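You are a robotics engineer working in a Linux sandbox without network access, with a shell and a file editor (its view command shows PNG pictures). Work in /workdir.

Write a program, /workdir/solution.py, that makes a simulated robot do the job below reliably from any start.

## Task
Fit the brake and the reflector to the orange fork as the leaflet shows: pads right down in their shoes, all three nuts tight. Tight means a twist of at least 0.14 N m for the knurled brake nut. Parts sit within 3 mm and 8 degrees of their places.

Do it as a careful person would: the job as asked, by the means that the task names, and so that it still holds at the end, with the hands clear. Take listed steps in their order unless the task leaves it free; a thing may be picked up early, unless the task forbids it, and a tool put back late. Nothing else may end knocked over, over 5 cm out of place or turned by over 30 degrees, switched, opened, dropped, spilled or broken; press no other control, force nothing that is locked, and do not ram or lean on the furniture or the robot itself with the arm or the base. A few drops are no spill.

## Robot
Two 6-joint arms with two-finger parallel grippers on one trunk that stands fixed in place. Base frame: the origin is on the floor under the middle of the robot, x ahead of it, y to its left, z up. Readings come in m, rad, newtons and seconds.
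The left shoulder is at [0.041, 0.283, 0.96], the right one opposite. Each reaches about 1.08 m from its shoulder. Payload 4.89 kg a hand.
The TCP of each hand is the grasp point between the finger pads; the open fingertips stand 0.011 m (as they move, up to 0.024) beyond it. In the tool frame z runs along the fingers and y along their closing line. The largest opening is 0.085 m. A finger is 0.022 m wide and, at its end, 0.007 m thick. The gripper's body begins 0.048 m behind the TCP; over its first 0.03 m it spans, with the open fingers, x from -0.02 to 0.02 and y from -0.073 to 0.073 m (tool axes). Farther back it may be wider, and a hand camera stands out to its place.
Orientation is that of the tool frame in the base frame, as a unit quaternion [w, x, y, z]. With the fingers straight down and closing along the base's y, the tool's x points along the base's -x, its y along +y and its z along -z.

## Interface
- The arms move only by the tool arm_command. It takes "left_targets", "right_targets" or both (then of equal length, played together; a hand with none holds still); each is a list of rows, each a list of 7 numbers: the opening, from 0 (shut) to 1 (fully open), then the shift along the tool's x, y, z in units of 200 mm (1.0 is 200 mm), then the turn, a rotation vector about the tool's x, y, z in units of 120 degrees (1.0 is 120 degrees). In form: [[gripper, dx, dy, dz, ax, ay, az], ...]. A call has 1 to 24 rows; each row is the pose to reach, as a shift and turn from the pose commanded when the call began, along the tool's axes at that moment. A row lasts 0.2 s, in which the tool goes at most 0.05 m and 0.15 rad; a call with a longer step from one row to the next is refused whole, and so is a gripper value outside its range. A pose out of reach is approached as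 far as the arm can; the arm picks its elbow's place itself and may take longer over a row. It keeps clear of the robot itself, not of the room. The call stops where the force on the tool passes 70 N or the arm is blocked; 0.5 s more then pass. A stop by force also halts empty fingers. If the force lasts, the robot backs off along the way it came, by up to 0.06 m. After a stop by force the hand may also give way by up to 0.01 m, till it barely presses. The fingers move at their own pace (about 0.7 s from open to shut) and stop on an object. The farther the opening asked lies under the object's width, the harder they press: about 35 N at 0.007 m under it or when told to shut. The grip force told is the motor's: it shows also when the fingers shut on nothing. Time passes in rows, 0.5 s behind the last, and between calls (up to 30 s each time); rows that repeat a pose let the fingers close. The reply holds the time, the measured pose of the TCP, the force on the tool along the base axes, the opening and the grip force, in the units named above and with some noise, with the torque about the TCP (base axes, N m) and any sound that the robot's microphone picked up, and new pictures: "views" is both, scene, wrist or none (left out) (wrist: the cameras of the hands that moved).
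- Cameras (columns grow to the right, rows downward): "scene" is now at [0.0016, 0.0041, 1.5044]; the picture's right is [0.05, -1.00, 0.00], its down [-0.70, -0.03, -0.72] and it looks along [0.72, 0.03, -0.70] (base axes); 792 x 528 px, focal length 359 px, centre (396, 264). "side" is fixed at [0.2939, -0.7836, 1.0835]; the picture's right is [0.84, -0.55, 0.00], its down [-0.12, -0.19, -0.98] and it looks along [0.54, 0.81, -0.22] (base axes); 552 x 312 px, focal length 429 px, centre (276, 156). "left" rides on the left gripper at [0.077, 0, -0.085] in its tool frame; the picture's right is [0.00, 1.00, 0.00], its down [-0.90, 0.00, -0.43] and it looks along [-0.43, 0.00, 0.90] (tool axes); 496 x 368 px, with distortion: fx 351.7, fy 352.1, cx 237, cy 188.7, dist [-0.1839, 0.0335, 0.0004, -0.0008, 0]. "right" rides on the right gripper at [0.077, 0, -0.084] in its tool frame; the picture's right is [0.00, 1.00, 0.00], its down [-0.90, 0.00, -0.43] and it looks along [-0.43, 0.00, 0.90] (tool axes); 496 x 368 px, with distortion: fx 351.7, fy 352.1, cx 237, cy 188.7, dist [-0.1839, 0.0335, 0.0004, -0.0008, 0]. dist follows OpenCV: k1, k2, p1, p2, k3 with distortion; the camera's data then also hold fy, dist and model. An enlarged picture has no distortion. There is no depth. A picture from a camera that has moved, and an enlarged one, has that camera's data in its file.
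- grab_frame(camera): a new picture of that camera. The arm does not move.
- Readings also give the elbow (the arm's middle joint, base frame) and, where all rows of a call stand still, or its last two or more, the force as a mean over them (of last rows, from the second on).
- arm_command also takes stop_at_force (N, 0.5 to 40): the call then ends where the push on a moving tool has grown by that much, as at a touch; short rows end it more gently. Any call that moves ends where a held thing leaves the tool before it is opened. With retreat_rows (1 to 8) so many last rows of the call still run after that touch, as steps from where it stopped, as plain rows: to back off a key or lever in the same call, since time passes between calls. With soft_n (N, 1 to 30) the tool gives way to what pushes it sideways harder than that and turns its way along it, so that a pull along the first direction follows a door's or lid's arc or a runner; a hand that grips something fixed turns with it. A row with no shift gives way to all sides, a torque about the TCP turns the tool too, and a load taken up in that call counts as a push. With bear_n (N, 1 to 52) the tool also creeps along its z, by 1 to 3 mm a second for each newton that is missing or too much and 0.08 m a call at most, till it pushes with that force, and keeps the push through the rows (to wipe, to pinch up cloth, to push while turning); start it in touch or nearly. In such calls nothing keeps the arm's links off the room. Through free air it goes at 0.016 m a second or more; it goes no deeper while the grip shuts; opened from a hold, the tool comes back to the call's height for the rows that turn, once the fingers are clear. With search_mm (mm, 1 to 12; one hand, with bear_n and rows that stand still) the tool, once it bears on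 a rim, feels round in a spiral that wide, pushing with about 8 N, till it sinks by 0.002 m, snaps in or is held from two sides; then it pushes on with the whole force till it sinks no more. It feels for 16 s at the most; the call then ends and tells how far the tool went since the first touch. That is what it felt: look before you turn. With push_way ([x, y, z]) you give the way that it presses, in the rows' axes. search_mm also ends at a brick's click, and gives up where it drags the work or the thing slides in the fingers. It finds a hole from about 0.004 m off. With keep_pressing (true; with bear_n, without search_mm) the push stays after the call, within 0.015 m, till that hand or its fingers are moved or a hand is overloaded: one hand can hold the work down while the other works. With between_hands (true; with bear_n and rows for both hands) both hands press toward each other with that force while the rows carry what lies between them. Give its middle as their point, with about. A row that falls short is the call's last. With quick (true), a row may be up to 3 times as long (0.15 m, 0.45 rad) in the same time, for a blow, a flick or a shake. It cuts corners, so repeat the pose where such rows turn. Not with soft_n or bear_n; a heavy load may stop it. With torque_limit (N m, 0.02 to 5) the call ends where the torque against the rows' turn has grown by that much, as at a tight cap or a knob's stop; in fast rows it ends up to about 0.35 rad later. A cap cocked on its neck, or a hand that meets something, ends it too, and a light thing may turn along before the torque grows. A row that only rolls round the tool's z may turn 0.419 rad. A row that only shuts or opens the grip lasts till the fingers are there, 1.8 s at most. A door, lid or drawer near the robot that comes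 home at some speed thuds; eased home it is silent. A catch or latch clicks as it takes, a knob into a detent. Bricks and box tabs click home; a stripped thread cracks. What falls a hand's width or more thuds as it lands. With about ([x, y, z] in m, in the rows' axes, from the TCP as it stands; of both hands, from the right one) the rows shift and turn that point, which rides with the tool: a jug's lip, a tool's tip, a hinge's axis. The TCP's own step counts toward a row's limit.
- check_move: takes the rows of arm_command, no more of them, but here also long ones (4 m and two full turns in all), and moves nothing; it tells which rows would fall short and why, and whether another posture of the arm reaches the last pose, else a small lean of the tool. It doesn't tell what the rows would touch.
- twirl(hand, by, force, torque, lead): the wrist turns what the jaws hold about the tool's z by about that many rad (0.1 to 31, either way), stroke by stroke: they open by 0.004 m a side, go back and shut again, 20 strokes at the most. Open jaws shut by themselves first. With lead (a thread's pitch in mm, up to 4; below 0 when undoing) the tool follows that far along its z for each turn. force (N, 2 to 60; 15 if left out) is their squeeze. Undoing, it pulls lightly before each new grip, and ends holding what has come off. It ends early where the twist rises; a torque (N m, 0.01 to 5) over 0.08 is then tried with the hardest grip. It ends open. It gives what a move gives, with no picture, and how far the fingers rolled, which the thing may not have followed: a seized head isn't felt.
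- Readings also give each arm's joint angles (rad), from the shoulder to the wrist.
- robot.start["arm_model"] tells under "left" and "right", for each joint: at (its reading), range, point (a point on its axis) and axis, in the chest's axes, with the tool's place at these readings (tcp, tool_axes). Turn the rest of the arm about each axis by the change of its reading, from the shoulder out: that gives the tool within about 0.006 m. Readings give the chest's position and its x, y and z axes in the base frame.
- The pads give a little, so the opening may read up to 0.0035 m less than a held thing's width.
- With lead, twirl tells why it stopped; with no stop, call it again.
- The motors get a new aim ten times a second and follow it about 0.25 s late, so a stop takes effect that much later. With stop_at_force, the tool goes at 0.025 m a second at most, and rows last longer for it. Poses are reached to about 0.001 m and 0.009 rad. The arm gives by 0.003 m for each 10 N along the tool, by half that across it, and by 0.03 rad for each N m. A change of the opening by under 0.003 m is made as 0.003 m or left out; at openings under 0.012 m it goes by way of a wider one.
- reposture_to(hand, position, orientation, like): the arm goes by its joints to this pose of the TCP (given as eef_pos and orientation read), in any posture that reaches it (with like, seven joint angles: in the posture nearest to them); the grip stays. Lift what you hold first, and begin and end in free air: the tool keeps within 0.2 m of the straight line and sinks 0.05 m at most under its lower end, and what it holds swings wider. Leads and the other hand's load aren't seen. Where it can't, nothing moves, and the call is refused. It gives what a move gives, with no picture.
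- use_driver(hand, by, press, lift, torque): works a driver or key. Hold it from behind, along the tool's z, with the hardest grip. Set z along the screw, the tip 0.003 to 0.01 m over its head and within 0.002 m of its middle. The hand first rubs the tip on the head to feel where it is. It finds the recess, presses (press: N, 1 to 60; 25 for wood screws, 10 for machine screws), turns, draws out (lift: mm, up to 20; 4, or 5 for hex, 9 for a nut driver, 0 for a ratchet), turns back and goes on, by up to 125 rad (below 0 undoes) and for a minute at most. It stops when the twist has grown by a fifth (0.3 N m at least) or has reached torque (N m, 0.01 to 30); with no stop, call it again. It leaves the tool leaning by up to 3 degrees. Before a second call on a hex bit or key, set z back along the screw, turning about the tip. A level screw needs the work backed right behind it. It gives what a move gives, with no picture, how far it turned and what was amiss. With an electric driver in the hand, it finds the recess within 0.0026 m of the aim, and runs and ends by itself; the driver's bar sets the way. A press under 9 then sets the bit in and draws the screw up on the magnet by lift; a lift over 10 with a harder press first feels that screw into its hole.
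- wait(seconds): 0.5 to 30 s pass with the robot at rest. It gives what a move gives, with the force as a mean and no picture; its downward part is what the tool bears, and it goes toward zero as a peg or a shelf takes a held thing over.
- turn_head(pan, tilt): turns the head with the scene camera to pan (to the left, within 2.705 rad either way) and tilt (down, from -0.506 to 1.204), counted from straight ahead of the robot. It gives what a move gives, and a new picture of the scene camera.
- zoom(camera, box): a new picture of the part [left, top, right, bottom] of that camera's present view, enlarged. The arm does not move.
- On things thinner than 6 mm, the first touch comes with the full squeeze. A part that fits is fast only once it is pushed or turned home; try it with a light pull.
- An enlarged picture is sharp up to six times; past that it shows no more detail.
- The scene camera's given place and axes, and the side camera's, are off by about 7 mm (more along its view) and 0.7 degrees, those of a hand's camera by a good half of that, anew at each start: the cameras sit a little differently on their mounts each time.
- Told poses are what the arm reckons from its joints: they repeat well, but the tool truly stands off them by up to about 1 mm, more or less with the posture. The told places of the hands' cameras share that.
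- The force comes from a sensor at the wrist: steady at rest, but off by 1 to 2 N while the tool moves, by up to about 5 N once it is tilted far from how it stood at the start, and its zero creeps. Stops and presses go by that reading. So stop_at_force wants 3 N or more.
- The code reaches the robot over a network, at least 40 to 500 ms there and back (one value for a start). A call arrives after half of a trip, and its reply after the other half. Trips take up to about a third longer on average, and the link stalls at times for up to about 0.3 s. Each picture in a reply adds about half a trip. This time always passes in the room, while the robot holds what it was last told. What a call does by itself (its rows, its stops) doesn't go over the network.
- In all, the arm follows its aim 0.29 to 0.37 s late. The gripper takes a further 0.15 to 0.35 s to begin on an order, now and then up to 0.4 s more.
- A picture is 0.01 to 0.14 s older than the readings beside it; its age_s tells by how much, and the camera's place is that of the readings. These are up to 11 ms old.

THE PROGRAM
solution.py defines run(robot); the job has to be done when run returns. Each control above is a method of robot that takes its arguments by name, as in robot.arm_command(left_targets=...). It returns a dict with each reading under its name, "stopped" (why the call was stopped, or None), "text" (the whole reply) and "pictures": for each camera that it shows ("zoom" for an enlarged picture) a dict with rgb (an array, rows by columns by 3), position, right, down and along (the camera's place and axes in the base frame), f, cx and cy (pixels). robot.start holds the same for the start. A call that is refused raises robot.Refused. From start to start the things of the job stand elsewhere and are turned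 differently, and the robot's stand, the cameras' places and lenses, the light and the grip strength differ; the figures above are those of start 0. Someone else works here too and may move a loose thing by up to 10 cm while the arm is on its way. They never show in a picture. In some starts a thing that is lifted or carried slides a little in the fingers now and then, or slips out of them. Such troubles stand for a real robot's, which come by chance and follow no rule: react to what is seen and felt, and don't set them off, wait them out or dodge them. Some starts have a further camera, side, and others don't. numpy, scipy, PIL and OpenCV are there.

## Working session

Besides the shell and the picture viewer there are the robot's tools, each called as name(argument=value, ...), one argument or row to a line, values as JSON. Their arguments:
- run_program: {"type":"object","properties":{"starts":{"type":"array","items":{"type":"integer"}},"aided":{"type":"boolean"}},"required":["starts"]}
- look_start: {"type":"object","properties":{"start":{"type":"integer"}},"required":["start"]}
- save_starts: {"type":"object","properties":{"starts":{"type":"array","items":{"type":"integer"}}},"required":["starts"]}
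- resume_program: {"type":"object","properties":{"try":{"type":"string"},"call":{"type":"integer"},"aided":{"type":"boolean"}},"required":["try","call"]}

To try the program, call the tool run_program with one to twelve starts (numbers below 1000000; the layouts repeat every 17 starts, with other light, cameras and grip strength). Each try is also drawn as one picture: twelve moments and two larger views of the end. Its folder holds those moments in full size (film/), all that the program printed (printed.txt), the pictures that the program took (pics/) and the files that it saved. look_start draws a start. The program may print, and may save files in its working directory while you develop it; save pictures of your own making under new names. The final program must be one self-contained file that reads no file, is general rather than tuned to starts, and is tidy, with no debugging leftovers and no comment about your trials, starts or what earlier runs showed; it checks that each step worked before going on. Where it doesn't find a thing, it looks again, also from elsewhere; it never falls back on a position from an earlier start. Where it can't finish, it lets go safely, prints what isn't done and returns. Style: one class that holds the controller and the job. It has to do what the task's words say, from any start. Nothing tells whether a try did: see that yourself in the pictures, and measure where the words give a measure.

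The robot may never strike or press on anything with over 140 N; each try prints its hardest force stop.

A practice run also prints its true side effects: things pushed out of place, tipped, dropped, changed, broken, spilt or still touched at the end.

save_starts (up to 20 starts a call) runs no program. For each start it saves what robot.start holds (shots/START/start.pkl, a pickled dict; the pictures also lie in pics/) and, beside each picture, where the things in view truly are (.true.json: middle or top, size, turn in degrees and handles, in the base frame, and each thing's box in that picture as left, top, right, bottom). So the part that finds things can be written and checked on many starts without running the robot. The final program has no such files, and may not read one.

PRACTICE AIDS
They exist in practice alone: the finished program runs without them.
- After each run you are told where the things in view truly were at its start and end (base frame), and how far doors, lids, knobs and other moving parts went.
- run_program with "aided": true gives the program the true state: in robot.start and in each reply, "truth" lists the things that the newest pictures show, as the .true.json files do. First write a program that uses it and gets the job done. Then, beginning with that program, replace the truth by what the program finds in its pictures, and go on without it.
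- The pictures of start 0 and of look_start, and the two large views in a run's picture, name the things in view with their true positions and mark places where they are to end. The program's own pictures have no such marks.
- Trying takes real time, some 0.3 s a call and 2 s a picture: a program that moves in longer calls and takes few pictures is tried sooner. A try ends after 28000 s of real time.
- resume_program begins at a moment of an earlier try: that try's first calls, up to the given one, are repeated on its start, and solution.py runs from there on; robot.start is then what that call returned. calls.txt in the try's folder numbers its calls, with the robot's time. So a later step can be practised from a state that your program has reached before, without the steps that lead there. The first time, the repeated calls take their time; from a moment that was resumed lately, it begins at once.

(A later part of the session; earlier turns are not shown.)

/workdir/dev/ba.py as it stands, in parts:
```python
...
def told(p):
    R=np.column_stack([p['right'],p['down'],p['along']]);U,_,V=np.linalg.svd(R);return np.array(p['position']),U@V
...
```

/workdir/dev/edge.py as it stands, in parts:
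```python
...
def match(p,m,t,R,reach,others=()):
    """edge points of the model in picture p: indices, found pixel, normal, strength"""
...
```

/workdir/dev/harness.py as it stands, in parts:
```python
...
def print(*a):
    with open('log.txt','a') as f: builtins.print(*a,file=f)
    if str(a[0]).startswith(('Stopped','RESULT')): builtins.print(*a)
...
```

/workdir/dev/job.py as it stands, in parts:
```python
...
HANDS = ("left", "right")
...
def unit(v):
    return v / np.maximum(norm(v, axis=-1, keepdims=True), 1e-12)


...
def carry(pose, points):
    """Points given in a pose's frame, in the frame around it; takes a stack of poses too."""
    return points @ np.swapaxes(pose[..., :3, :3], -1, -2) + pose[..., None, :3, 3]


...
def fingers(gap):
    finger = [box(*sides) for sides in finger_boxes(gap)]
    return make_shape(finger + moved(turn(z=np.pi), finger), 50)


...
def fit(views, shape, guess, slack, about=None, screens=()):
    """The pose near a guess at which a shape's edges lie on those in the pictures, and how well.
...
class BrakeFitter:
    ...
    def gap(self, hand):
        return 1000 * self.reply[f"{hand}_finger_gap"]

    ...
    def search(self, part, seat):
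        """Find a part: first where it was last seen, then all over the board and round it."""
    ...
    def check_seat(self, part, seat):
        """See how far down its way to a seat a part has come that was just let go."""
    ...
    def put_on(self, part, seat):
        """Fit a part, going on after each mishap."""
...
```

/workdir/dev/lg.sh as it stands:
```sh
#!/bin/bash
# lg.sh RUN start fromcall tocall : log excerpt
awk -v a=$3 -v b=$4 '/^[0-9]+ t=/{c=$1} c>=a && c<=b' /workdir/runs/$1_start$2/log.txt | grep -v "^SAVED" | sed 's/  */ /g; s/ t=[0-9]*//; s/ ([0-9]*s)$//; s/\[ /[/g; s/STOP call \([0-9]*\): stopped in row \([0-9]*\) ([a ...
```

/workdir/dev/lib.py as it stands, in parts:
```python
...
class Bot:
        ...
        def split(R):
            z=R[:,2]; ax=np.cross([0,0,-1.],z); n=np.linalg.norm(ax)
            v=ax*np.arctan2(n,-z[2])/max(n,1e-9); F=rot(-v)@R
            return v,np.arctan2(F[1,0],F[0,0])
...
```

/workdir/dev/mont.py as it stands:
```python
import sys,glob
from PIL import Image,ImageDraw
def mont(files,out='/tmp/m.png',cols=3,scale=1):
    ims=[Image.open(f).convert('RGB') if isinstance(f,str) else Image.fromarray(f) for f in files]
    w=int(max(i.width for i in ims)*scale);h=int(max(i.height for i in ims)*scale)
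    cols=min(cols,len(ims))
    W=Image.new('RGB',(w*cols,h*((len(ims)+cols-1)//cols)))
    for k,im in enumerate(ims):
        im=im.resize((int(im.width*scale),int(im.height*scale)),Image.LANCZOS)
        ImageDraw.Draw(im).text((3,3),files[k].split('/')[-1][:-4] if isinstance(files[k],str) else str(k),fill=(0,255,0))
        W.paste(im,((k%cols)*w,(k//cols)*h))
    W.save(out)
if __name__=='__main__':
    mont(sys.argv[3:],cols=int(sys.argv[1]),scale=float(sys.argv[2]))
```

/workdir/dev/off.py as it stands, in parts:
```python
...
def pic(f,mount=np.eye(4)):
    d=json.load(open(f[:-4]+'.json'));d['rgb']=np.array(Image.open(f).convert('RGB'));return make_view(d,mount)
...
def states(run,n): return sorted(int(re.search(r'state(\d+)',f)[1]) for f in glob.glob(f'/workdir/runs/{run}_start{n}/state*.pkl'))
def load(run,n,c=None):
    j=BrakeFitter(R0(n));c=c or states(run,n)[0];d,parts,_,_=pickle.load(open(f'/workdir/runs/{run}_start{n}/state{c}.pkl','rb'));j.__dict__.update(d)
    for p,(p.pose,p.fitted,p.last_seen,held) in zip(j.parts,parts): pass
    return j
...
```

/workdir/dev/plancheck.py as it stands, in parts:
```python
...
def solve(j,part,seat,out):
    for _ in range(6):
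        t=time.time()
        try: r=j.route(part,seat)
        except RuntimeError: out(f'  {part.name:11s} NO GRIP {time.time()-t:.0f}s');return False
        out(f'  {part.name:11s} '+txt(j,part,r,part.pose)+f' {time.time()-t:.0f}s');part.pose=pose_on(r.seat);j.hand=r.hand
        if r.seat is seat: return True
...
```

```bash
cd /workdir; cat > dev/pk.sh <<'E'
#!/bin/bash
# pk.sh RUN part starts: one line per pick
r=$1;p=$2;shift;shift
for s in "$@"; do echo == $s; grep -E "route |take |come_to|TROUBLE|INJECT|measure_load|put_on|check_seat .*off" runs/${r}_start$s/log.txt | awk -v p="route $p" '/ route .*cost/{on=index($0,p)} on' | sed 's/  */ /g; s/ t=[0-9]*//; s/ ([0-9]*s)$//; s/\[ /[/g; s/-0\. /0 /g; s/ 0\. / 0 /g; s/route [a-z ]*: cost/@/; s/ spare [0-9-]*//g; s/ camz [0-9.-]*//g; s/lean //g; s/ seat//; s/fit[0-9]* come_to \(q=[0-9.]*\) .* err/\1/; s/fit[0-9]* measure_load \(q=[0-9.]*\) .* err/ML \1/; s/TROUBLE in \([a-z_]*\).*/T-\1/; s/take [a-z ]*: //; s/INJECT.*/INJ/; s/check_seat.*/seated/; s/put_on.*/DONE/; s/ dyaw [0-9-]*//; s/tilt //' | awk '/^q=/{if(!(n++%2))next} /@/{printf "\n";n=0} {printf "%s;", $0}' | grep -v ";INJ" | cut -c1-250 | head -${N:-9}; done
E
chmod +x dev/pk.sh; dev/pk.sh 027 pad 39 45 42 63
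```

```text
== 39

318 @ 1.27 right w12.0 pocket g[0 -8. 58.] [63 az 1][8 az 0]; q=0.63 [0.5 0.2 -0.3] 71/110; q=0.66 [0.2 -0.2 -0.3] 71/110;331 gap 11.6 F [-2. 0.7 0.3]; ML q=0.52 [0.3 1.3 0.1] 1/179; ML q=0.52 [0.3 1.3 0.1] 1/179;348 seated;
410 @ 3.09 right w12.0 pocket g[0. -11. 53.] [37 az 99][53 az 0]; q=0.80 [0.2 0.1 0.5] 90/90; q=0.79 [0.2 0 0.5] 90/90;421 gap 11.6 F [-0.6 -1.3 0 ]; ML q=0.63 [-0.1 0.1 0.9] 0/180; ML q=0.62 [-0.2 0.1 0.9] 0/180;440 seated;
440 @ 2.17 left w12.0 clamp arm g[0. 4. 57.] [22 az 179][24 az 6]; q=0.73 [-0.3 0.1 -0.1] 0/180; q=0.72 [-0.5 0.5 -0.1] 0/180;456 gap 11.6 F [-0.1 0.5 -0.2]; ML q=0.51 [-0.2 0 0.3] 2/178; ML q=0.52 [-0.3 0.1 0.3] 3/178;484 seated;484 DONE;
559 @ 6.24 left w7.9 pocket g[-10. 0 51.] [32 az 16][60 az -90]; q=0.74 [-1. 0.3 0.8] 91/90; q=0.60 [-1. 0.1 0.8] 91/90;569 gap 0.0 F [-0.4 -0.1 0.2];570 T-slide;
588 @ 3.51 right w12.0 board g[0 3. 48.] [1 az 39][0 az 23]; q=0.63 [0.1 1. 0.1] 90/90; q=0.78 [0.1 1.1 0.1] 90/90;597 gap 10.4 F [1.7 0.5 2.2]; ML q=0.63 [0.8 1. 0.4] 90/90; ML q=0.68 [0.5 1. -2.1] 84/90;617 seated;
617 @ 2.96 right w12.0 pocket g[0. 7. 52.] [30 az -90][60 az 0]; q=0.81 [0.4 0.7 0.6] 90/90; q=0.83 [0.3 0.8 0.6] 90/90;627 gap 10.4 F [1.8 0.1 -1.6]; ML q=0.56 [-0.3 0.8 -0.4] 1/0; ML q=0.58 [0.1 0.8 -0.4] 1/0;646 seated;
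646 @ 1.52 left w12.0 cradle arm g[0 3. 61.] [23 az 179][22 az 6]; q=0.80 [-0.6 0.3 -0.2] 0/0; q=0.69 [-0.7 0.4 -0.2] 0/0;660 gap 11.6 F [-0.2 0.7 -0.2]; ML q=0.47 [-0.6 0.6 0.3] 2/2; ML q=0.47 [-0.5 0.6 0.3] 2/2;692 seated;692 DONE;
== 45

278 @ 0.35 left w7.9 pocket g[0 0 56.] [15 az 90][15 az -90]; q=0.61 [-0.5 1.2 0.6] 1/0; q=0.43 [0.1 0.5 0.6] 1/0;292 gap 8.2 F [0.4 -1. -1. ]; ML q=0.66 [-0.2 1.2 0.8] 1/1; ML q=0.66 [-0.2 1.2 0.8] 1/1;309 seated;
551 @ 3.03 left w12.0 board g[0 -8. 46.] [30 az -102][7 az -45]; q=0.58 [0.3 0.2 4.6] 90/90; q=0.58 [0.3 -0.4 4.6] 90/90;560 gap 0.0 F [-0.1 4. 3.6];561 T-slide;
578 @ 5.04 left w12.0 board g[0. -8. 52.] [22 az -71][15 az -45]; q=0.48 [0.9 1.8 10.5] 81/90; q=0.10 [0.9 1.8 10.5] 81/90;588 gap 0.0 F [-1. 1.8 0.7];589 T-slide;
607 @ 3.41 right w12.0 board g[0 3. 46.] [15 az 79][0 az 79]; q=0.41 [1.5 -1. 7. ] 91/90; q=0.39 [1.6 -1.1 7. ] 91/90;619 gap 0.8 F [-1.5 -2.3 3.1];620 T-slide;629 T-DONE;
665 @ 1.58 left w7.9 pocket g[-5. 0 50.] [39 az 42][60 az -90]; q=0.45 [-0.3 -8.2 -1.1] 89/90; q=0.48 [-0.2 -8. -1.1] 89/90;677 gap 7.4 F [-1.4 0.1 2.6]; ML q=0.39 [-16. 0.2 -0.1] 0/133; ML q=0.43 [-19.3 0 -1.5] 7/133;710 T-seated;
718 @ 1.78 right w12.0 cradle arm g[0 0 63.] [53 az 0][52 az 1]; q=0.32 [-8.2 0.4 8.5] 1/90;727 T-take;
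752 @ 1.03 left w7.9 pocket g[2. 0 54.] [33 az -116][60 az 90]; q=0.63 [-0.9 0.2 0.1] 90/90; q=0.67 [-0.4 -0.9 0.2] 90/90;764 gap 7.4 F [1.2 2.5 2.2]; ML q=0.60 [-0.4 -0.6 0.5] 0/180; ML q=0.63 [-0.3 -0.7 0.5] 0/180;781 seated;
837 @ 2.84 right w12.0 board g[0 -6. 45.] [10 az 28][7 az -90]; q=0.71 [-1.2 -0.5 0.1] 89/90; q=0.70 [-1.6 0 0.2] 89/90;848 gap 11.7 F [-0.4 0.8 0.7]; ML q=0.59 [-0.7 1.3 0.7] 90/89; ML q=0.56 [-0.7 1. 0.8] 91/89;870 seated;870 T-DONE;
== 42

341 @ 1.15 left w12.0 board g[0. -5. 57.] [1 az -26][0 az 90]; q=0.77 [-0.1 0.5 0.4] 90/90; q=0.78 [0. 0.4 0.4] 90/90;352 gap 11.2 F [0.4 0.3 0.5]; ML q=0.58 [-0.4 0.2 0.4] 90/90; ML q=0.56 [-0.4 0.2 0.5] 91/90;370 seated;
370 @ 2.80 right w12.0 pocket g[0. -11. 49.] [30 az 45][60 az -0]; q=0.69 [0.5 0.9 -0.3] 88/90; q=0.68 [0 0.6 -0.3] 88/90;386 gap 11.5 F [-2.2 -0.3 -0.1]; ML q=0.63 [0.8 1.3 0.1] 2/178; ML q=0.62 [0.8 1.3 0.1] 2/178;406 seated;
446 @ 6.79 left w7.9 board g[6. 0 67.] [16 az -9][16 az -135]; q=0.73 [0.9 0.8 0 ] 90/90; q=0.74 [1.1 0.7 0 ] 90/90;456 gap 7.6 F [-0.7 -0.9 1.4]; ML q=0.61 [-0.3 -0.8 0.5] 90/90; ML q=0.58 [0.3 -2.3 -4. ] 81/90;474 seated;
474 @ 6.47 left w7.9 pocket g[10. 0 51.] [34 az -71][60 az -90]; q=0.70 [-0.1 0.1 0.3] 92/90; q=0.71 [-0.1 -0.1 0.4] 92/90;487 gap 7.6 F [0.2 0.4 -0.2]; ML q=0.56 [-0.4 0.5 0 ] 0/179; ML q=0.63 [0.1 0.5 0.3] 2/179;511 seated;
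511 @ 1.37 right w12.0 clamp arm g[0. -1. 60.] [23 az 1][23 az 6]; q=0.77 [0. 1.8 0.4] 1/180; q=0.75 [0.2 1.7 0.4] 1/180;524 gap 11.5 F [-1.9 -0.5 -0.3]; ML q=0.51 [1. 0.9 0.2] 3/177; ML q=0.52 [0.9 0.9 0.2] 3/177;554 seated;554 DONE;
598 @ 1.48 right w12.0 pocket g[0. -7. 50.] [34 az 18][60 az -0]; q=0.37 [-5.8 6.4 -15.4] 81/42;603 T-take;622 T-route;640 T-route;658 T-route;676 T-route;694 T-route;712 T-route;730 T-route;748 T-route;766 T-route;784 T-route;802 T-route;820 T-route
== 63

485 @ 1.17 left w12.0 board g[0. -5. 54.] [7 az -99][0 az 59]; q=0.76 [1.3 -0.1 0.1] 90/90; q=0.76 [1.3 0 0.1] 90/90;495 gap 11.2 F [0.6 0.2 0.9]; ML q=0.54 [1.5 0.1 0.4] 91/90; ML q=0.53 [1.5 0.1 0.4] 91/90;517 seated;
517 @ 2.30 right w12.0 pocket g[0. -7. 53.] [30 az 44][60 az -0]; q=0.68 [0.5 0.9 0.2] 90/90; q=0.77 [-0.2 0.3 0.2] 90/90;532 gap 11.6 F [0.5 -0.2 4.9]; ML q=0.59 [-0.4 0.1 0.3] 0/180; ML q=0.60 [-0.2 0.1 0.2] 0/180;552 seated;
623 @ 4.65 left w7.9 board g[6. 0 57.] [7 az 44][16 az -135]; q=0.43 [-2.1 1.1 1.4] 87/90; q=0.42 [-2.2 1.2 1.4] 87/90;634 gap 11.2 F [0.1 -0.2 1.7];635 T-slide;
686 @ 6.20 left w7.9 board g[8. 0 45.] [7 az 126][18 az -110]; q=0.40 [-1.8 1.2 0.6] 92/90; q=0.43 [-1.9 0.9 0.6] 92/90;696 T-take;
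705 @ 6.20 left w7.9 board g[6. 0 44.] [3 az 6][16 az -135]; q=0.31 [-0.6 0.6 0 ] 88/90;711 T-take;719 T-DONE;
757 @ 6.68 right w12.0 pocket g[0. 8. 48.] [30 az -0][60 az 0]; q=0.66 [0.9 -0.1 0.7] 90/90; q=0.85 [0.1 -0.3 0.7] 90/90;769 gap 9.5 F [-0.6 0.5 0.4]; ML q=0.63 [-0.6 -0.2 0.2] 1/1; ML q=0.62 [-0.6 -0.2 0.2] 1/1;786 seated;
852 @ 2.32 left w7.9 pocket g[9. 0 52.] [31 az -36][60 az 90]; q=0.35 [-1.1 0.6 2.7] 96/90;859 T-take;868 T-DONE;
```

```bash
cd /workdir; (dev/pk.sh 027 sleeve 28 64 31 49 20;  dev/pk.sh 027 nut 62 29 20;  dev/pk.sh 027 refl 62 29 20) | grep -v '^$' | sed 's/\(; q=[^;]*\); q=[^;]*/\1/; s/\(; ML[^;]*\); ML[^;]*/\1/' | cut -c1-200
```

```text
== 28
497 @ 0.67 left w14 fork g[0 3. 12.] [45 az -60][45 az -37]; q=0.90 [0.7 -0.8 -0.9] 0/0;509 T-take;
== 64
476 @ 2.47 left w14 fork g[0. 9. 4.] [30 az -27][60 az -68]; q=0.83 [0.3 0.4 -0.4] 89/90;487 gap 13.9 F [0.7 0.6 -0.2]; ML q=0.81 [-0.4 0 1. ] 0/179;504 seated;504 DONE;
== 31
426 @ 0.68 left w14 board g[0. -2. 3.] [1 az -54][0 az 117]; q=0.84 [-0.5 0.3 0 ] 89/90;436 gap 13.7 F [0.4 0.2 -0.1]; ML q=0.57 [-0.4 -0.4 0.1] 90/91;452 seated;
485 @ 2.49 left w14 fork g[0. 9. 4.] [31 az 82][60 az -60]; q=0.81 [-0.1 0 0 ] 91/90;496 gap 13.7 F [-0.1 -0.8 -1.4]; ML q=0.79 [-0.1 0.4 -0.6] 0/180;514 seated;514 DONE;
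== 49
185 @ 0.98 left w14 fork g[0 -5. 13.] [24 az 8][22 az 7]; q=0.47 [-33.1 -18.8 1.5] 1/0;197 gap 10.6 F [-0.8 -1.7 0.2];198 T-slide;
252 @ 2.51 right w14 peg g[0. -5. 5.] [29 az 48][60 az -0]; q=0.82 [-0.5 0 -1.2] 89/90;265 gap 14.1 F [0.6 0.8 3. ]; ML q=0.83 [0.4 1. -1. ] 0/1;286 seated;
286 @ 0.75 left w14 fork g[0 -5. 13.] [23 az -173][22 az 7]; q=0.80 [0.9 0.3 -0.9] 0/0;299 gap 14.1 F [1. 1.4 0.6]; ML q=0.79 [-0.3 -0.3 -1.1] 0/0;316 seated;316 DONE;
665 @ 1.08 left w14 fork g[0 4. 14.] [36 az 44][37 az -75]; q=0.54 [-52.7 25.4 -1.3] 1/90;677 gap 10.6 F [-1.2 0.8 0.8];679 T-line_up;
701 @ 0.92 left w14 fork g[0 5. 13.] [24 az -22][23 az 67]; q=0.50 [-100.2 25.4 -1.2] 1/90;711 gap 10.6 F [-2.5 -2.2 0.5];712 T-slide;
734 @ 2.46 left w14 board g[0. 5. 18.] [3 az -158][7 az -90]; q=0.82 [0.1 -0.2 -0.5] 90/90;745 gap 13.7 F [-0.9 -0.2 0.9]; ML q=0.76 [0.3 -0.7 -0.8] 90/90;763 seated;
763 @ 2.96 left w14 fork g[0 -6. 8.] [60 az 1][30 az -68]; q=0.81 [0.2 -0.3 -0.7] 90/90;777 gap 14.1 F [-2.4 -0.3 4.4]; ML q=0.70 [-0.3 -0.8 0.5] 1/179;796 seated;796 DONE;
== 20
807 @ 0.49 left w14 fork g[0 4. 14.] [30 az -85][30 az 8]; q=0.85 [0.5 0 0.4] 2/180;816 T-take;
824 @ 0.49 left w14 fork g[0 -4. 14.] [30 az -85][30 az 15]; q=0.88 [0.5 -0.1 0.1] 2/180;833 T-take;
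841 @ 0.61 left w14 fork g[0 -4. 14.] [30 az -85][30 az 15]; q=0.90 [0.4 -0.1 -0.2] 2/180;850 T-take;858 T-DONE;
== 62
585 @ 0.60 right w18 fork g[0 4. 15.] [18 az -28][37 az 67]; q=0.50 [2. -2.1 1.9] 30/180;595 T-take;
603 @ 0.59 right w18 fork g[0 3. 12.] [15 az -17][37 az 67]; q=0.49 [1.3 -2.2 1.3] 30/180;612 T-take;
620 @ 2.54 right w18 fork g[0. -10. 7.] [18 az -28][38 az -8]; q=0.51 [1.8 -2.1 1.3] 30/180;630 gap 0.0 F [0.1 -0.2 4. ];631 T-slide;
649 @ 2.90 right w18 fork g[0. -10. 10.] [26 az -63][30 az -8]; q=0.55 [1.6 -1.5 1.5] 27/180;660 T-take;
670 @ 4.19 right w18 fork g[0 10. 10.] [22 az -58][30 az 30]; q=0.47 [1.6 -1.7 2.1] 27/180;682 gap 0.0 F [-0.2 0.3 4.3];683 T-slide;
718 @ 2.13 right w18 fork g[0. -10. 10.] [21 az -38][30 az -8]; q=0.58 [2. -2.1 1.9] 26/180;726 gap 0.0 F [-0.5 0.5 3.3];727 T-slide;
743 @ 3.47 right w18 peg g[0 9. 14.] [34 az -71][7 az 105]; q=0.40 [2.9 0.2 4.2] 34/180;753 gap 0.0 F [0.5 -0.7 0.3];754 T-slide;
783 @ 0.62 right w18 fork g[0. -6. 8.] [19 az 14][38 az -8]; q=0.68 [1.1 -1.8 0.8] 20/180;792 gap 18.1 F [-0.8 0.7 3.3]; ML q=0.70 [-0.8 -2.8 0.8] 0/162;839 seated;946 seated;946 DONE;946
== 29
551 @ 0.53 right w18 fork g[0 -4. 15.] [29 az -61][30 az 82]; q=0.83 [-1.4 0.1 0.4] 2/0;562 T-take;
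572 @ 0.53 right w18 fork g[0 -4. 15.] [29 az -61][30 az 82]; q=0.81 [-1.5 0.1 0.7] 2/0;585 T-take;
663 @ 0.61 right w18 fork g[0. 6. 8.] [14 az -14][38 az -8]; q=0.53 [1.2 -0.7 1.9] 30/0;673 gap 17.9 F [0.5 -0.8 -0.5]; ML q=0.54 [-0.2 -3.4 1.1] 0/30; ML q=0.56 [0.1 -2.6 1. ] 0/27; ML q=
== 20
485 @ 0.74 left w18 fork g[0 -4. 15.] [37 az 20][38 az -38]; q=0.88 [0.5 -0.4 -1.5] 0/0;496 gap 17.6 F [0.8 -1. -1.2]; ML q=0.83 [0.4 -1.1 -1.5] 0/1;516 seated;701 seated;701 DONE;
== 62
85 @ 3.85 right w36 fork g[46. -12. 12.] [14 az -1][15 az -0]; q=0.59 [-0.1 -0.8 0.6] 1/0;95 T-take;
104 @ 3.89 right w36 fork g[46. 22. 12.] [24 az -3][22 az -0]; q=0.61 [0. -0.6 1.1] 1/0;113 T-take;
122 @ 3.90 right w36 fork g[46. 24. 9.] [24 az -2][23 az -0]; q=0.59 [-0.1 -0.7 -0.3] 4/0;131 T-take;
140 @ 4.17 right w36 fork g[46. 22. 12.] [26 az 2][23 az -0]; q=0.60 [-0.2 -0.4 0.3] 1/0;150 T-take;
159 @ 3.91 right w36 fork g[46. 22. 12.] [24 az -2][23 az -0]; q=0.61 [-0.2 -0.9 0.4] 4/0;168 T-take;
177 @ 4.04 right w36 fork g[46. 22. 12.] [27 az -0][23 az -0]; q=0.55 [-0.1 -0.7 1.6] 1/0;187 T-take;
196 @ 3.72 right w36 fork g[46. 20. 9.] [24 az -2][23 az -0]; q=0.55 [-0.2 -0.5 1.3] 2/0;205 T-take;
214 @ 3.93 right w36 fork g[46. 22. 12.] [24 az -0][23 az -0]; q=0.60 [-0.2 -0.8 0.6] 4/0;223 T-take;
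== 29
75 @ 2.45 right w52 board g[44. 0 -1.] [40 az 74][37 az -135]; q=0.71 [-0.9 -0.2 -1.3] 178/180;83 gap 52.0 F [-0.8 -0.6 4.1]; ML q=0.56 [-1.1 0.3 -2.2] 180/178;99 seated;
99 @ 3.81 right w36 board g[46. -18. -5.] [61 az -46][30 az 90]; q=0.65 [-0.6 -0.1 -1. ] 176/180;112 gap 36.3 F [0.5 0.7 4.4]; ML q=0.56 [-3.1 -0.1 -0.4] 90/90;129 seated;
== 20
44 @ 0.88 right w52 fork g[36. 0 6.] [30 az 90][30 az 90]; q=0.61 [0.4 -0.2 -0.3] 2/0;55 gap 51.8 F [-0.3 1.2 0.1];57 T-line_up;
289 @ 1.70 right w52 fork g[35. 0 10.] [30 az 81][30 az 90]; q=0.62 [0.9 -0.1 -0.3] 2/0;299 gap 51.8 F [-1.7 0.5 3.8]; ML q=0.62 [0.2 -0.6 -1.4] 0/2;315 seated;315 DONE;
```

```bash
cd /workdir; grep -E "STOP call (816|833|850)" -A1 runs/027_start20/log.txt | cut -c1-200; grep -E "STOP call (562|585)" runs/027_start29/log.txt | cut -c1-200; grep -E "STOP call (95|113|131)" runs/027_start62/log.txt | cut -c1-200;  grep -E "STOP call (509)" runs/027_start28/log.txt | cut -c1-200; ls runs/027_start20/pics | awk -F_ '$1>805 && $1<817' | tr '\n' ' '; ls runs/027_start29/pics | awk -F_ '$1>551 && $1<563' | tr '\n' ' '; ls runs/027_start62/pics | awk -F_ '$1>85 && $1<96' | tr '\n' ' '; ls runs/027_start20/pics | wc -l; df -h /workdir | tail -1
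```

```text
  STOP call 816: stopped in row 8 (left hand): the force on the tool changed by as much as was asked; the commanded pose now li
816 t=1467 TROUBLE in take: the fingers met something beside the sleeve
--
  STOP call 833: stopped in row 7 (left hand): the force on the tool changed by as much as was asked; the commanded pose now li
833 t=1492 TROUBLE in take: the fingers met something beside the sleeve
--
  STOP call 850: stopped in row 6 (left hand): the force on the tool changed by as much as was asked; the commanded pose now li
850 t=1517 TROUBLE in take: the fingers met something beside the sleeve
  STOP call 562: stopped in row 8 (right hand): the force on the tool changed by as much as was asked; the commanded pose now l
  STOP call 585: stopped in row 8 (right hand): the force on the tool changed by as much as was asked; the commanded pose now l
  STOP call 95: stopped in row 9 (right hand): the force on the tool changed by as much as was asked; the commanded pose now l
  STOP call 113: stopped in row 8 (right hand): the force on the tool changed by as much as was asked; the commanded pose now l
  STOP call 131: stopped in row 7 (right hand): the force on the tool changed by as much as was asked; the commanded pose now l
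  STOP call 509: stopped in row 8 (left hand): the force on the tool changed by as much as was asked; the commanded pose now li
811_zoom.json 811_zoom.png 813_zoom.json 813_zoom.png 814_zoom.json 814_zoom.png 552_zoom.json 552_zoom.png 554_zoom.json 554_zoom.png 556_zoom.json 556_zoom.png 558_zoom.json 558_zoom.png 560_zoom.json 560_zoom.png 562_zoom.json 562_zoom.png 086_zoom.json 086_zoom.png 088_zoom.json 088_zoom.png 090_zoom.json 090_zoom.png 093_zoom.json 093_zoom.png 095_zoom.json 095_zoom.png 530
/dev/vda        252G  5.4G   76G   7% /
```

```bash
cd /workdir; ls runs/027_start20/pics | awk -F_ '$1>795 && $1<806' | grep png | tr '\n' ' '; python3 dev/mont.py 3 0.8 runs/027_start20/pics/{798,811,814}_zoom.png runs/027_start29/pics/{552,562}_zoom.png runs/027_start62/pics/095_zoom.png 2>&1 | tail -1
```

```text
797_zoom.png 799_zoom.png 803_zoom.png FileNotFoundError: [Errno 2] No such file or directory: 'runs/027_start20/pics/798_zoom.png'
```

```bash
cd /workdir; python3 dev/mont.py 3 0.8 runs/027_start20/pics/{797,811,814}_zoom.png runs/027_start29/pics/{552,562}_zoom.png runs/027_start62/pics/095_zoom.png 2>&1 | tail -1; dev/lg.sh 027 29 545 562
```

```text
551 confirm nut: True gap 85.1 F [1.2 -0.4 -1.2]
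551 search nut: gap 85.1 F [1.2 -0.4 -1.2]
551 route nut: cost 0.53 right w18 seat fork g[0 -4. 15.] [lean 29 az -61 camz 0.5 spare 142][lean 30 az 82 camz 0.5 spare 45]
 fit465 come_to q=0.83 [-0.1 0.1 -0.3 0 0 0.1] err [-1.4 0.1 0.4] tilt 2/0
 fit466 come_to q=0.80 [-0.2 -0.3 0 0 0 0 ] err [-1.1 -0.1 0.4] tilt 2/0
 STOP 562 r8 force
562 TROUBLE in take: the fingers met something beside the nut
 fit467 find_kit q=0.62 [-8.7 2.4 0.6 0 0. 0.4] 
 fit468 find_kit q=0.64 [-0.1 0.1 -0.6 0 0 -0.1] 
```

View /tmp/m.png

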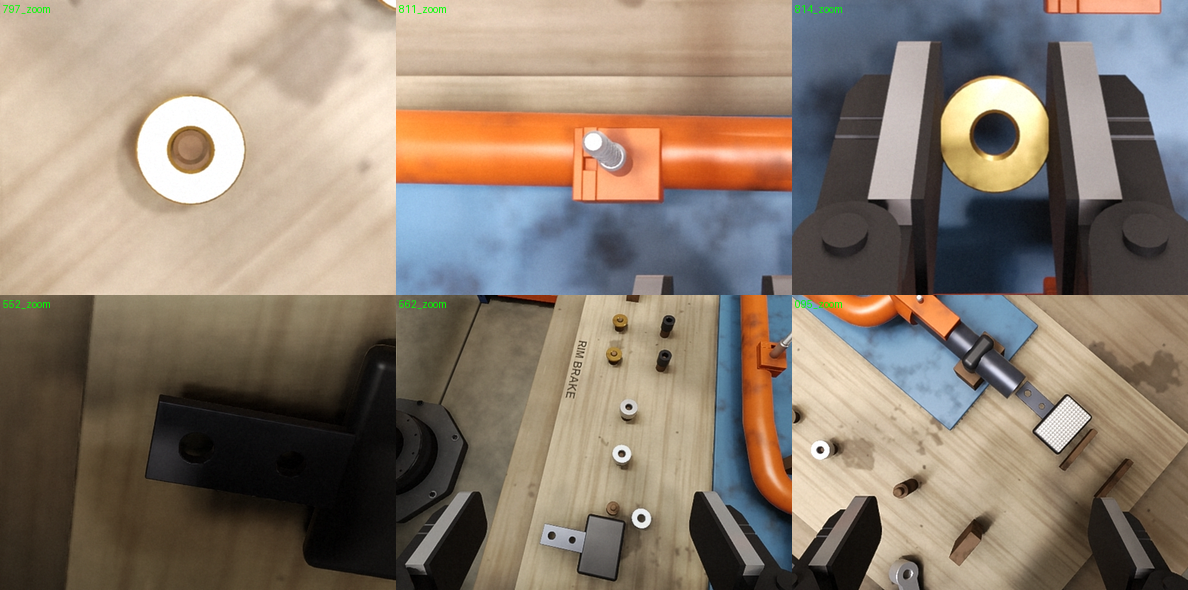

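```bash
cd /workdir; ls runs/027_start20/film; python3 - <<'E'
from PIL import Image
import glob
for f in sorted(glob.glob('/workdir/runs/027_start20/film/*'))[:3]: print(f,Image.open(f).size)
E
python3 dev/mont.py 3 0.6 $(ls runs/027_start20/film/*.png runs/027_start20/film/*.jpg 2>/dev/null| sed -n '5,10p')
```

```text
00_0s.png
01_30s.png
02_108s.png
03_163s.png
04_237s.png
05_334s.png
06_533s.png
07_735s.png
08_913s.png
09_1070s.png
10_1318s.png
11_1532s.png
/workdir/runs/027_start20/film/00_0s.png (640, 400)
/workdir/runs/027_start20/film/01_30s.png (640, 400)
/workdir/runs/027_start20/film/02_108s.png (640, 400)
```

View /tmp/m.png

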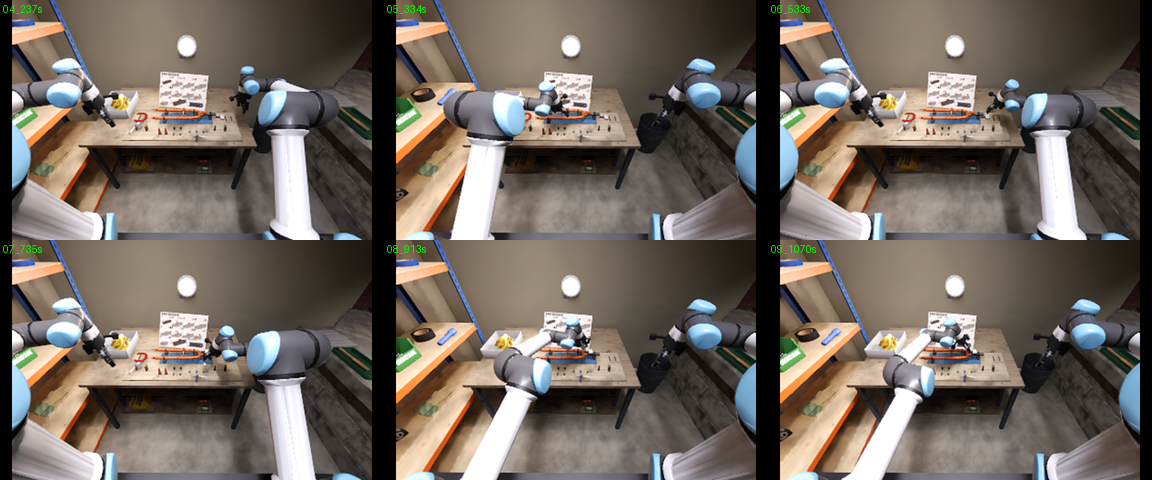

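```bash
cd /workdir; cat > dev/sr.sh <<'E'
#!/bin/bash
# sr.sh RUN start c0 c1 : search summary
/workdir/dev/lg.sh $@ | grep -E "confirm|spot [a-z ]*:|INJECT|route|TROUBLE" | sed 's/ gap.*//; s/ fit[0-9]* confirm \(q=[0-9.]*\) .* err/\1/; s/^[0-9]* spot [a-z ]*: \([0-9]*\) found/S\1/; s/^[0-9]* confirm [a-z ]*: \(.\).*/\1/; s/ g\[.*//; s/ dyaw [0-9-]*//; s/TROUBLE in \([a-z_]*\).*/T-\1/; s/INJECT.*/INJ/; s/tilt //; s/\([0-9][0-9]\)\.[0-9]*/\1/g; s/route [a-z ]*: cost/@/' | tr '\n' ' '; echo
E
chmod +x dev/sr.sh; dev/sr.sh 027 62 400 600; dev/sr.sh 027 29 460 860; dev/sr.sh 027 20 325 500;  dev/sr.sh 027 29 50 451 | cut -c1-1800;  dev/sr.sh 027 20 50 300
```

```text
INJ 405 T-line_up S2 q=0.37 [3.1 -1.7 3.1] 54/180 F q=0.32 [0.5 2.2 0.2] 92/180 F S1 q=0.28 [4. 0.4 5.2] 83/180 F S2 q=0.43 [3.1 -0.3 -0.4] 43/180 F q=0.31 [1.2 2.2 -0.9] 82/180 F S2 q=0.83 [0.4 0.1 1.1] 2/180 T 469 @ 0.53 right w18 seat fork INJ 485 T-line_up S3 q=0.45 [3.8 1.1 5.3] 86/180 F q=0.16 [-2.7 1.5 2.4] 89/180 F q=0.34 [-2.9 1.3 1.6] 84/180 F S5 q=0.28 [-3.6 0.6 9.3] 61/180 F q=0.33 [4.3 0.1 4.2] 83/180 F q=0.30 [-1.1 1.3 0.4] 81/180 F S1 q=0.40 [2.2 -2.1 1.6] 42/180 F S6 q=0.84 [-0.1 -0.6 -1.2] 1/180 T 537 @ 1.27 right w18 seat fork INJ 549 T-line_up S4 q=0.25 [3.7 -1.1 1.8] 57/180 F q=0.31 [3.9 -1.9 -1.1] 84/180 F q=0.24 [2.8 -0.2 2.4] 85/180 F S5 q=0.49 [2.4 -2.2 1.5] 30/180 T 585 @ 0.60 right w18 seat fork 595 T-take 
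INJ 468 T-line_up S9 q=0.42 [28 -77 1.4] 1/0 F q=0.43 [28 -77 1.4] 2/0 F q=0.42 [28 -77 1.4] 3/0 F S3 q=0.26 [9.6 -39 2.8] 82/0 F q=0.24 [9.4 -22 1.8] 73/0 F q=0.28 [10 -22 2.4] 83/0 F S8 q=0.84 [-1.3 0.2 0.7] 2/0 T 551 @ 0.53 right w18 seat fork 562 T-take 572 @ 0.53 right w18 seat fork 585 T-take 595 @ 0.53 right w18 seat fork INJ 609 T-line_up S3 q=0.78 [-1.6 0.7 0.5] 3/0 T 627 @ 0.53 right w18 seat fork INJ 643 T-line_up S5 q=0.57 [0.9 -0.7 -0.2] 30/0 T 663 @ 0.61 right w18 seat fork 858 T-put_on 858 T-put_on 858 T-put_on 
INJ 333 T-line_up S3 q=0.28 [-0.2 -1.5 1.3] 84/0 F q=0.37 [1.6 -3.3 1.5] 85/0 F q=0.30 [-1.4 2.2 2.7] 71/0 F S2 q=0.38 [-0.5 -2.6 1.7] 53/0 F q=0.36 [-0.9 -3.1 2.4] 55/0 F S1 q=0.30 [-0.4 2.2 0.3] 83/0 F S5 q=0.83 [0.4 -0.1 -2.1] 0/0 T 381 @ 0.53 right w18 seat fork INJ 393 T-line_up S2 q=0.54 [1.4 -3.9 1.5] 24/24 T 409 @ 0.32 right w18 seat fork INJ 421 T-line_up S3 q=0.31 [-0.5 0.1 5.4] 66/0 F q=0.38 [-1.9 2.9 2. ] 85/0 F q=0.27 [-1.1 -0.2 0.9] 86/0 F S4 q=0.38 [-1.6 -3.3 2.4] 88/0 F q=0.29 [1. 3. 0.5] 88/0 F q=0.20 [0.7 -4.6 6.6] 78/0 F S5 q=0.38 [3.1 0.2 1.5] 52/0 F q=0.37 [2.9 1.1 0.7] 53/0 F q=0.32 [-2.9 4.9 7. ] 89/0 F S3 q=0.33 [-0.1 -3.6 9.2] 50/0 F q=0.41 [-0.5 -2.7 3.5] 40/0 F q=0.35 [-1.5 -3.2 0.5] 85/0 F S3 q=0.82 [0.4 -0.3 -2.1] 0/0 T 485 @ 0.74 left w18 seat fork 
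INJ 59 T-line_up S2 q=0.78 [-0.9 0 -1.7] 177/180 T 75 @ 2.45 right w52 seat board 99 @ 3.81 right w36 seat board 129 @ 2.77 left w36 seat fork INJ 147 T-line_up S0 S0 S0 S0 S1 q=0.19 [10 180 34] 86/150 F S0 S0 S0 S0 S0 S0 S0 S0 S2 q=0.39 [-291 141 9.7] 88/150 F q=0.20 [-303 143 8.2] 89/150 F S1 q=0.00 [-327 324 6.4] 85/150 F S0 S0 S0 S0 S0 S0 S2 q=0.25 [8.8 180 35] 85/150 F q=0.25 [15 181 30] 83/150 F S0 S1 q=0.05 [0.4 186 15] 70/150 F S0 S1 q=0.23 [48 193 27 ] 94/150 F S0 S5 q=0.34 [-205 123 20] 91/150 F q=0.32 [-187 123 19 ] 90/150 F q=0.36 [-209 123 16] 91/150 F S0 S1 q=0.25 [-328 144 -12 ] 179/150 F S2 q=0.28 [-315 139 18] 94/150 F q=0.34 [-364 140 13] 92/150 F S1 q=0.00 [-341 322 0.6] 83/150 F S0 S0 451 T-search 451 @ 0.41 right w18 seat fork 
57 T-line_up S0 S2 q=0.69 [0.4 -0.7 -2.5] 8/10 T 83 @ 0.27 right w52 seat fork INJ 97 T-line_up S0 S0 S0 S0 S0 S0 S1 q=0.30 [-82 -9.3 26] 92/0 F S1 q=0.00 [-193 108 15] 84/0 F S0 S0 S5 q=0.26 [-316 -79 25 ] 90/0 F q=0.28 [-275 -79 28 ] 87/0 F q=0.27 [-291 -79 26] 87/0 F S0 S0 S0 S0 S0 S0 S0 S0 S0 S1 q=0.62 [0.2 0.3 0.2] 1/0 T 254 @ 1.70 right w52 seat fork INJ 269 T-line_up S1 q=0.66 [1. 0 -0.8] 2/0 T 289 @ 1.70 right w52 seat fork 
```

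```bash
cd /workdir; cat runs/027_start20/pics/797_zoom.json | head -c 700; echo; grep -c zoom runs/027_start20/calls.txt; ls runs/027_start20/pics/*zoom.png | wc -l; ls runs/027_start20/pics | grep -v zoom; grep zoom runs/027_start20/calls.txt | head -5;  ls runs/027_start20/pics/ | grep zoom.png | sort -n | head -5; cat dev/spotcheck.py; ls runs/025_start35/pics | wc -l
```

```text
{"position": [0.7499, 0.127, 0.9564], "right": [-0.6409, -0.7676, -0.0041], "down": [-0.7676, 0.6409, 0.0089], "along": [-0.0041, 0.0089, -0.9999], "f": 1609.2, "cx": 250.7, "cy": 160.2, "age_s": 0.049}
260
260
000_left.json
000_left.png
000_right.json
000_right.png
000_scene.json
000_scene.png
000_side.json
000_side.png
007_scene.json
007_scene.png
7 15.4 s zoom
9 16.8 s zoom
11 18.2 s zoom
13 19.6 s zoom
15 21.4 s zoom
009_zoom.png
011_zoom.png
014_zoom.png
016_zoom.png
018_zoom.png
from off import *
from plancheck import kit_of
def one(a):
    run,n=a;L=[f'START {n}'];j=BrakeFitter(R0(n));t=time.time()
    sc=sorted(glob.glob(f'/workdir/runs/{run}_start{n}/pics/*_scene.png'))[1]
    guesses = twist([(x, y, BENCH_HEIGHT, 0, 0, angle * DEG) for x in range(550, 1200, 25) for y in range(-450, 451, 30) for angle in range(0, 360, 12)])
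    H=job.hunt
    def hunt2(*a,**k):
        r=H(*a,**k);L.append(f'   hunt {np.round(r[1],3)}');return r
    job.hunt=hunt2
    K=j.spot_jig([pic(sc)],guesses);true=kit_of(n)
    L.append(f' jig {untwist(inv(true)@K) if K is not None else None} {time.time()-t:.0f}s')
    Z=zooms(run,n,0,999);V={}
    for h,fs in (('right',Z[:8]),('left',Z[8:16])):
        vs=[pic(f) for f in fs];m=calibrate(vs)[0];j.mount[h]=m;V[h]=[pic(f,m) for f in fs]
    vs=[pic(f,j.mount['left']) for f in Z[16:19]];j.kit=K;j.hand='left'
    j.inspect=lambda *a:vs
    j.find_kit();L.append(f' kit {untwist(inv(true)@j.kit)}')
    for arm,hand,x in zip(j.arms,('right','left'),(270,-320)):
        t=time.time();P=j.spot(arm,V[hand],np.array([x,-150]),170)
        tr=[t for t in truth(n) if t['name'].startswith(arm.name[:5])][0];c=(arm.shape.points.min(0)+arm.shape.points.max(0))/2
        L.append(f' {arm.name} {len(P)} '+(f'err {carry(j.kit@P[0],c[None])[0]-1000*np.array(tr["centre"])}' if P else '')+f' {time.time()-t:.0f}s')
        arm.pose=P[0] if P else None
    job.hunt=H
    return '\n'.join(L)
if __name__=='__main__':
    from multiprocessing import Pool
    for r in Pool(2).imap(one,[(sys.argv[1],int(x)) for x in sys.argv[2:]]): print(r,flush=True)
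0ls: cannot access 'runs/025_start35/pics': No such file or directory
```

```bash
cd /workdir/dev; cat > eps.py <<'E'
# search episodes of a run: (start, part index, call, spot groups, confirm groups, true centre, true tilt)
from off import *
def aim(fs):
    A=np.zeros((3,3));b=np.zeros(3)
    for f in fs:
        d=json.load(open(f[:-4]+'.json'));w,h=Image.open(f).size
        r=unit(np.array(d['right'])*(w/2-d['cx'])+np.array(d['down'])*(h/2-d['cy'])+np.array(d['along'])*d['f']);P=np.eye(3)-np.outer(r,r);A+=P;b+=P@np.array(d['position'])*1000
    return np.linalg.solve(A,b)
def episodes(run,n):
    D=f'/workdir/runs/{run}_start{n}';zc=[int(l.split()[0]) for l in open(D+'/calls.txt') if 'zoom' in l]
    Z=dict(zip(zc,sorted(glob.glob(D+'/pics/*_zoom.png'),key=lambda f:int(os.path.basename(f).split('_')[0]))))
    E=[];cur=None;last=0;fitl=None;order=[]
    for l in open(D+'/log.txt'):
        m=re.match(r'(\d+) t=\d+ (\w+) ([a-z ]*):',l)
        if ' confirm q=' in l: fitl=l
        if not m: continue
        c,what,name=int(m[1]),m[2],m[3];fs=[Z[k] for k in zc if last<k<=c];last=c
        if what=='spot' and c>46 and fs:
            if cur is None: cur=Record(run=run,n=n,name=name,call=c,spots=[],confirms=[],true=None);E.append(cur)
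            cur.spots.append(fs)
        elif what=='confirm' and cur and len(fs)>1 and 'err' in fitl:
            v=[np.array(x.split(),float) for x in re.findall(r'\[([^\]]*)\]',fitl)];q=float(re.search(r'q=([\d.]+)',fitl)[1])
            cur.confirms.append((fs,norm(v[1]),q))
            if norm(v[1])<12: cur.true=aim(fs)+v[0][:3]-np.array([v[1][1],-v[1][0],v[1][2]]);cur.tilt=fitl.split('/')[-1].strip()
        elif what in('search','route','find_kit') : cur=None
    return E
def setup(e):
    j=load(e.run,e.n,max(c for c in states(e.run,e.n) if c<=e.call));P=[p for p in j.parts if p.name==e.name and not p.fitted and p.pose is not None] or [p for p in j.parts if p.name==e.name]
    part=P[-1] if e.name=='nut' else P[0]
    if e.name in('pad','washer','sleeve') and len(P)>1 and 'FAILED' in ''.join(l for l in itertools.takewhile(lambda l:not l.startswith(f'{e.call} t'),open(f'/workdir/runs/{e.run}_start{e.n}/log.txt')) if e.name in l): part.pose=None;part=P[1]
    part.last_seen=part.pose;part.pose=None;return j,part
def views(j,fs):
    best=None
    for h in HANDS:
        vs=[pic(f,j.mount[h]) for f in fs];R=[]
        for v in vs:
            v.screens=[(fingers(85),v.told@inv(j.eye[h]))];H,W=v.rgb.shape[:2]
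            R.append((v.camera[:3,3],unit(v.camera[:3,:3]@np.r_[np.array([W,H])/2-.5-v.centre,v.f])))
        A=sum(np.eye(3)-np.outer(r,r) for _,r in R)+1e-9*np.eye(3);p=np.linalg.solve(A,sum((np.eye(3)-np.outer(r,r))@o for o,r in R))
        hd=np.mean([(v.told@inv(j.eye[h]))[1,0] for v in vs])*(1 if h=='left' else -1)
        if best is None or hd<best[0]: best=(hd,vs,p)
    return best[1],carry(inv(j.kit),best[2][None])[0]
ALL=[e for n in (39,45,42,63,28,64,31,49,62,29,20) for e in episodes('027',n)]
if __name__=='__main__':
    for i,e in enumerate(ALL):
        j=load(e.run,e.n) if not i or ALL[i-1].n!=e.n else j
        print(i,e.n,e.name[:5],e.call,len(e.spots),None if e.true is None else (np.round(carry(inv(j.kit),e.true[None])[0]).astype(int).tolist(),e.tilt),end=' | ')
E
OMP_NUM_THREADS=1 python3 eps.py | tr -d "',()"
```

```text
0 39 clamp 73 1 [371 -59 15] 54 | 1 39 cradl 175 1 [-251 -121 33] 32 | 2 39 pad 250 3 [-169 -147 17] 110 | 3 39 pad 380 2 [-124 -152 4] 90 | 4 39 pad 519 1 [64 -66 38] 9 | 5 39 pad 555 1 [64 -104 4] 90 | 6 39 pad 586 1 None | 7 45 clamp 77 1 [168 -102 14] 54 | 8 45 cradl 179 1 [132 -175 14] 55 | 9 45 cradl 242 1 [271 -129 45] 0 | 10 45 pad 343 2 [-53 -99 31] 0 | 11 45 pad 405 1 None | 12 45 pad 421 1 None | 13 45 pad 437 1 None | 14 45 pad 453 1 None | 15 45 pad 469 1 None | 16 45 pad 485 1 None | 17 45 pad 501 1 None | 18 45 pad 517 1 None | 19 45 pad 533 1 None | 20 45 pad 549 1 None | 21 45 pad 576 1 None | 22 45 pad 605 1 None | 23 45 pad 661 1 [6 -73 14] 90 | 24 45 pad 744 1 [-162 -175 22] 90 | 25 45 pad 817 1 None | 26 45 pad 833 1 [-3 -100 5] 90 | 27 42 clamp 77 1 [138 -228 14] 44 | 28 42 cradl 146 1 [-336 -213 13] 45 | 29 42 cradl 186 1 [-312 -190 15] 55 | 30 42 cradl 251 1 [-155 -123 14] 55 | 31 42 pad 325 2 [-123 -130 4] 90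 | 32 42 pad 440 1 [-129 -146 4] 90 | 33 42 pad 588 1 [6 -80 26] 42 | 34 42 pad 618 1 [6 -81 26] 42 | 35 42 pad 636 1 [6 -81 27] 42 | 36 42 pad 654 1 [5 -81 26] 42 | 37 42 pad 672 1 [5 -81 27] 42 | 38 42 pad 690 1 [5 -81 27] 42 | 39 42 pad 708 1 [6 -81 27] 42 | 40 42 pad 726 1 [5 -80 26] 42 | 41 42 pad 744 1 [5 -80 26] 42 | 42 42 pad 762 1 [5 -80 25] 42 | 43 42 pad 780 1 [5 -81 26] 42 | 44 42 pad 798 1 [6 -80 27] 42 | 45 42 pad 816 1 [5 -80 26] 42 | 46 42 pad 834 1 [6 -80 27] 42 | 47 42 pad 852 1 [6 -81 26] 42 | 48 63 clamp 73 1 [302 -13 13] 178 | 49 63 clamp 156 1 [217 -193 20] 54 | 50 63 cradl 237 1 [-312 -150 36] 29 | 51 63 pad 417 4 [-117 -117 4] 90 | 52 63 pad 585 2 [-110 -118 6] 90 | 53 63 pad 650 2 [-119 -113 4] 90 | 54 63 pad 753 1 [59 -107 6] 90 | 55 63 pad 820 1 [-117 -112 4] 90 | 56 63 pad 838 1 [-119 -113 5] 90 | 57 28 washe 72 1 None | 58 28 washe 97 1 None | 59 28 washe 122 1 None | 60 28 washe 147 1 None | 61 28 washe 172 1 None | 62 28 washe 197 1 None | 63 28 washe 222 1 None | 64 28 washe 249 1 None | 65 28 washe 277 1 None | 66 28 sleev 545 1 [-68 -124 26] 0 | 67 28 sleev 581 2 None | 68 28 sleev 603 4 None | 69 28 sleev 641 1 None | 70 28 sleev 657 4 None | 71 28 sleev 693 1 None | 72 28 sleev 709 1 None | 73 28 sleev 725 1 None | 74 28 sleev 741 1 None | 75 28 sleev 757 1 None | 76 28 sleev 773 2 None | 77 28 sleev 795 1 None | 78 28 sleev 811 1 None | 79 28 sleev 827 1 None | 80 64 washe 74 1 [-59 -172 2] 0 | 81 64 washe 147 1 [-30 -130 1] 0 | 82 64 washe 191 1 [-24 -120 1] 0 | 83 64 washe 224 1 [-24 -118 1] 0 | 84 64 washe 257 1 [-23 -119 1] 0 | 85 64 washe 290 1 [-27 -116 2] 0 | 86 64 washe 324 1 [-12 -109 1] 0 | 87 64 washe 357 4 None | 88 64 sleev 430 1 [-51 -112 6] 0 | 89 64 sleev 468 1 [-56 -165 8] 90 | 90 64 washe 532 1 [-11 -173 2] 0 | 91 64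 washe 569 1 [-9 -172 3] 0 | 92 64 washe 615 1 [6 -181 0] 0 | 93 64 washe 651 1 [3 -181 0] 0 | 94 64 washe 698 1 [-8 -169 2] 0 | 95 64 washe 744 1 [-27 -158 1] 0 | 96 64 washe 781 1 [-42 -158 1] 0 | 97 64 washe 814 1 [-43 -155 1] 0 | 98 31 washe 72 1 [-61 -170 1] 0 | 99 31 washe 112 4 None | 100 31 washe 149 5 None | 101 31 washe 191 6 None | 102 31 washe 258 4 None | 103 31 washe 310 3 None | 104 31 washe 352 4 None | 105 31 sleev 410 2 [-91 -94 8] 90 | 106 31 sleev 481 1 [-231 -117 8] 90 | 107 31 washe 542 1 [-10 -156 1] 0 | 108 31 washe 578 1 [-11 -156 1] 0 | 109 31 washe 612 1 [-10 -158 2] 0 | 110 31 washe 649 1 [-10 -158 1] 0 | 111 31 washe 684 1 [-9 -159 1] 0 | 112 31 washe 721 1 [1 -144 1] 0 | 113 31 washe 743 1 [2 -145 1] 0 | 114 31 washe 778 1 [1 -145 1] 0 | 115 31 washe 812 1 [1 -141 1] 0 | 116 31 washe 845 1 [4 -136 2] 0 | 117 49 washe 72 1 [-65 -181 15] 0 | 118 49 washe 113 1 [-52 -155 0] 0 | 119 49 sleev 179 1 None | 120 49 sleev 214 1 [-35 -106 8] 0 | 121 49 sleev 250 1 None | 122 49 washe 346 1 [-17 -165 0] 0 | 123 49 washe 380 1 [-18 -164 0] 0 | 124 49 washe 413 1 [-17 -162 1] 0 | 125 49 washe 446 1 [-17 -161 0] 0 | 126 49 washe 516 2 [-18 -137 7] 117 | 127 49 sleev 607 6 [32 -151 6] 90 | 128 49 sleev 695 1 None | 129 49 sleev 726 1 [32 -151 6] 90 | 130 49 boost 825 1 [-159 -1 38] 37 | 131 62 refle 75 2 [308 6 5] 0 | 132 62 nut 419 4 [174 -92 3] 180 | 133 62 nut 501 4 [171 -80 7] 180 | 134 62 nut 563 2 [180 -41 12] 180 | 135 62 nut 645 1 [192 -28 12] 180 | 136 62 nut 698 2 [202 -32 12] 180 | 137 62 nut 741 1 None | 138 62 nut 769 2 None | 139 29 refle 73 1 None | 140 29 refle 163 34 None | 141 29 nut 483 3 [153 -134 4] 0 | 142 29 nut 623 1 [174 -47 11] 0 | 143 29 nut 659 1 [166 -37 12] 0 | 144 20 refle 71 2 [330 7 10] 10 | 145 20 refle 111 21 [310 15 1] 0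 | 146 20 refle 283 1 [287 20 0] 0 | 147 20 nut 349 4 None | 148 20 nut 407 1 None | 149 20 nut 435 5 None | 150 20 washe 731 1 [-68 -184 15] 0 | 151 20 sleev 803 1 [-47 -100 6] 180 | 
```

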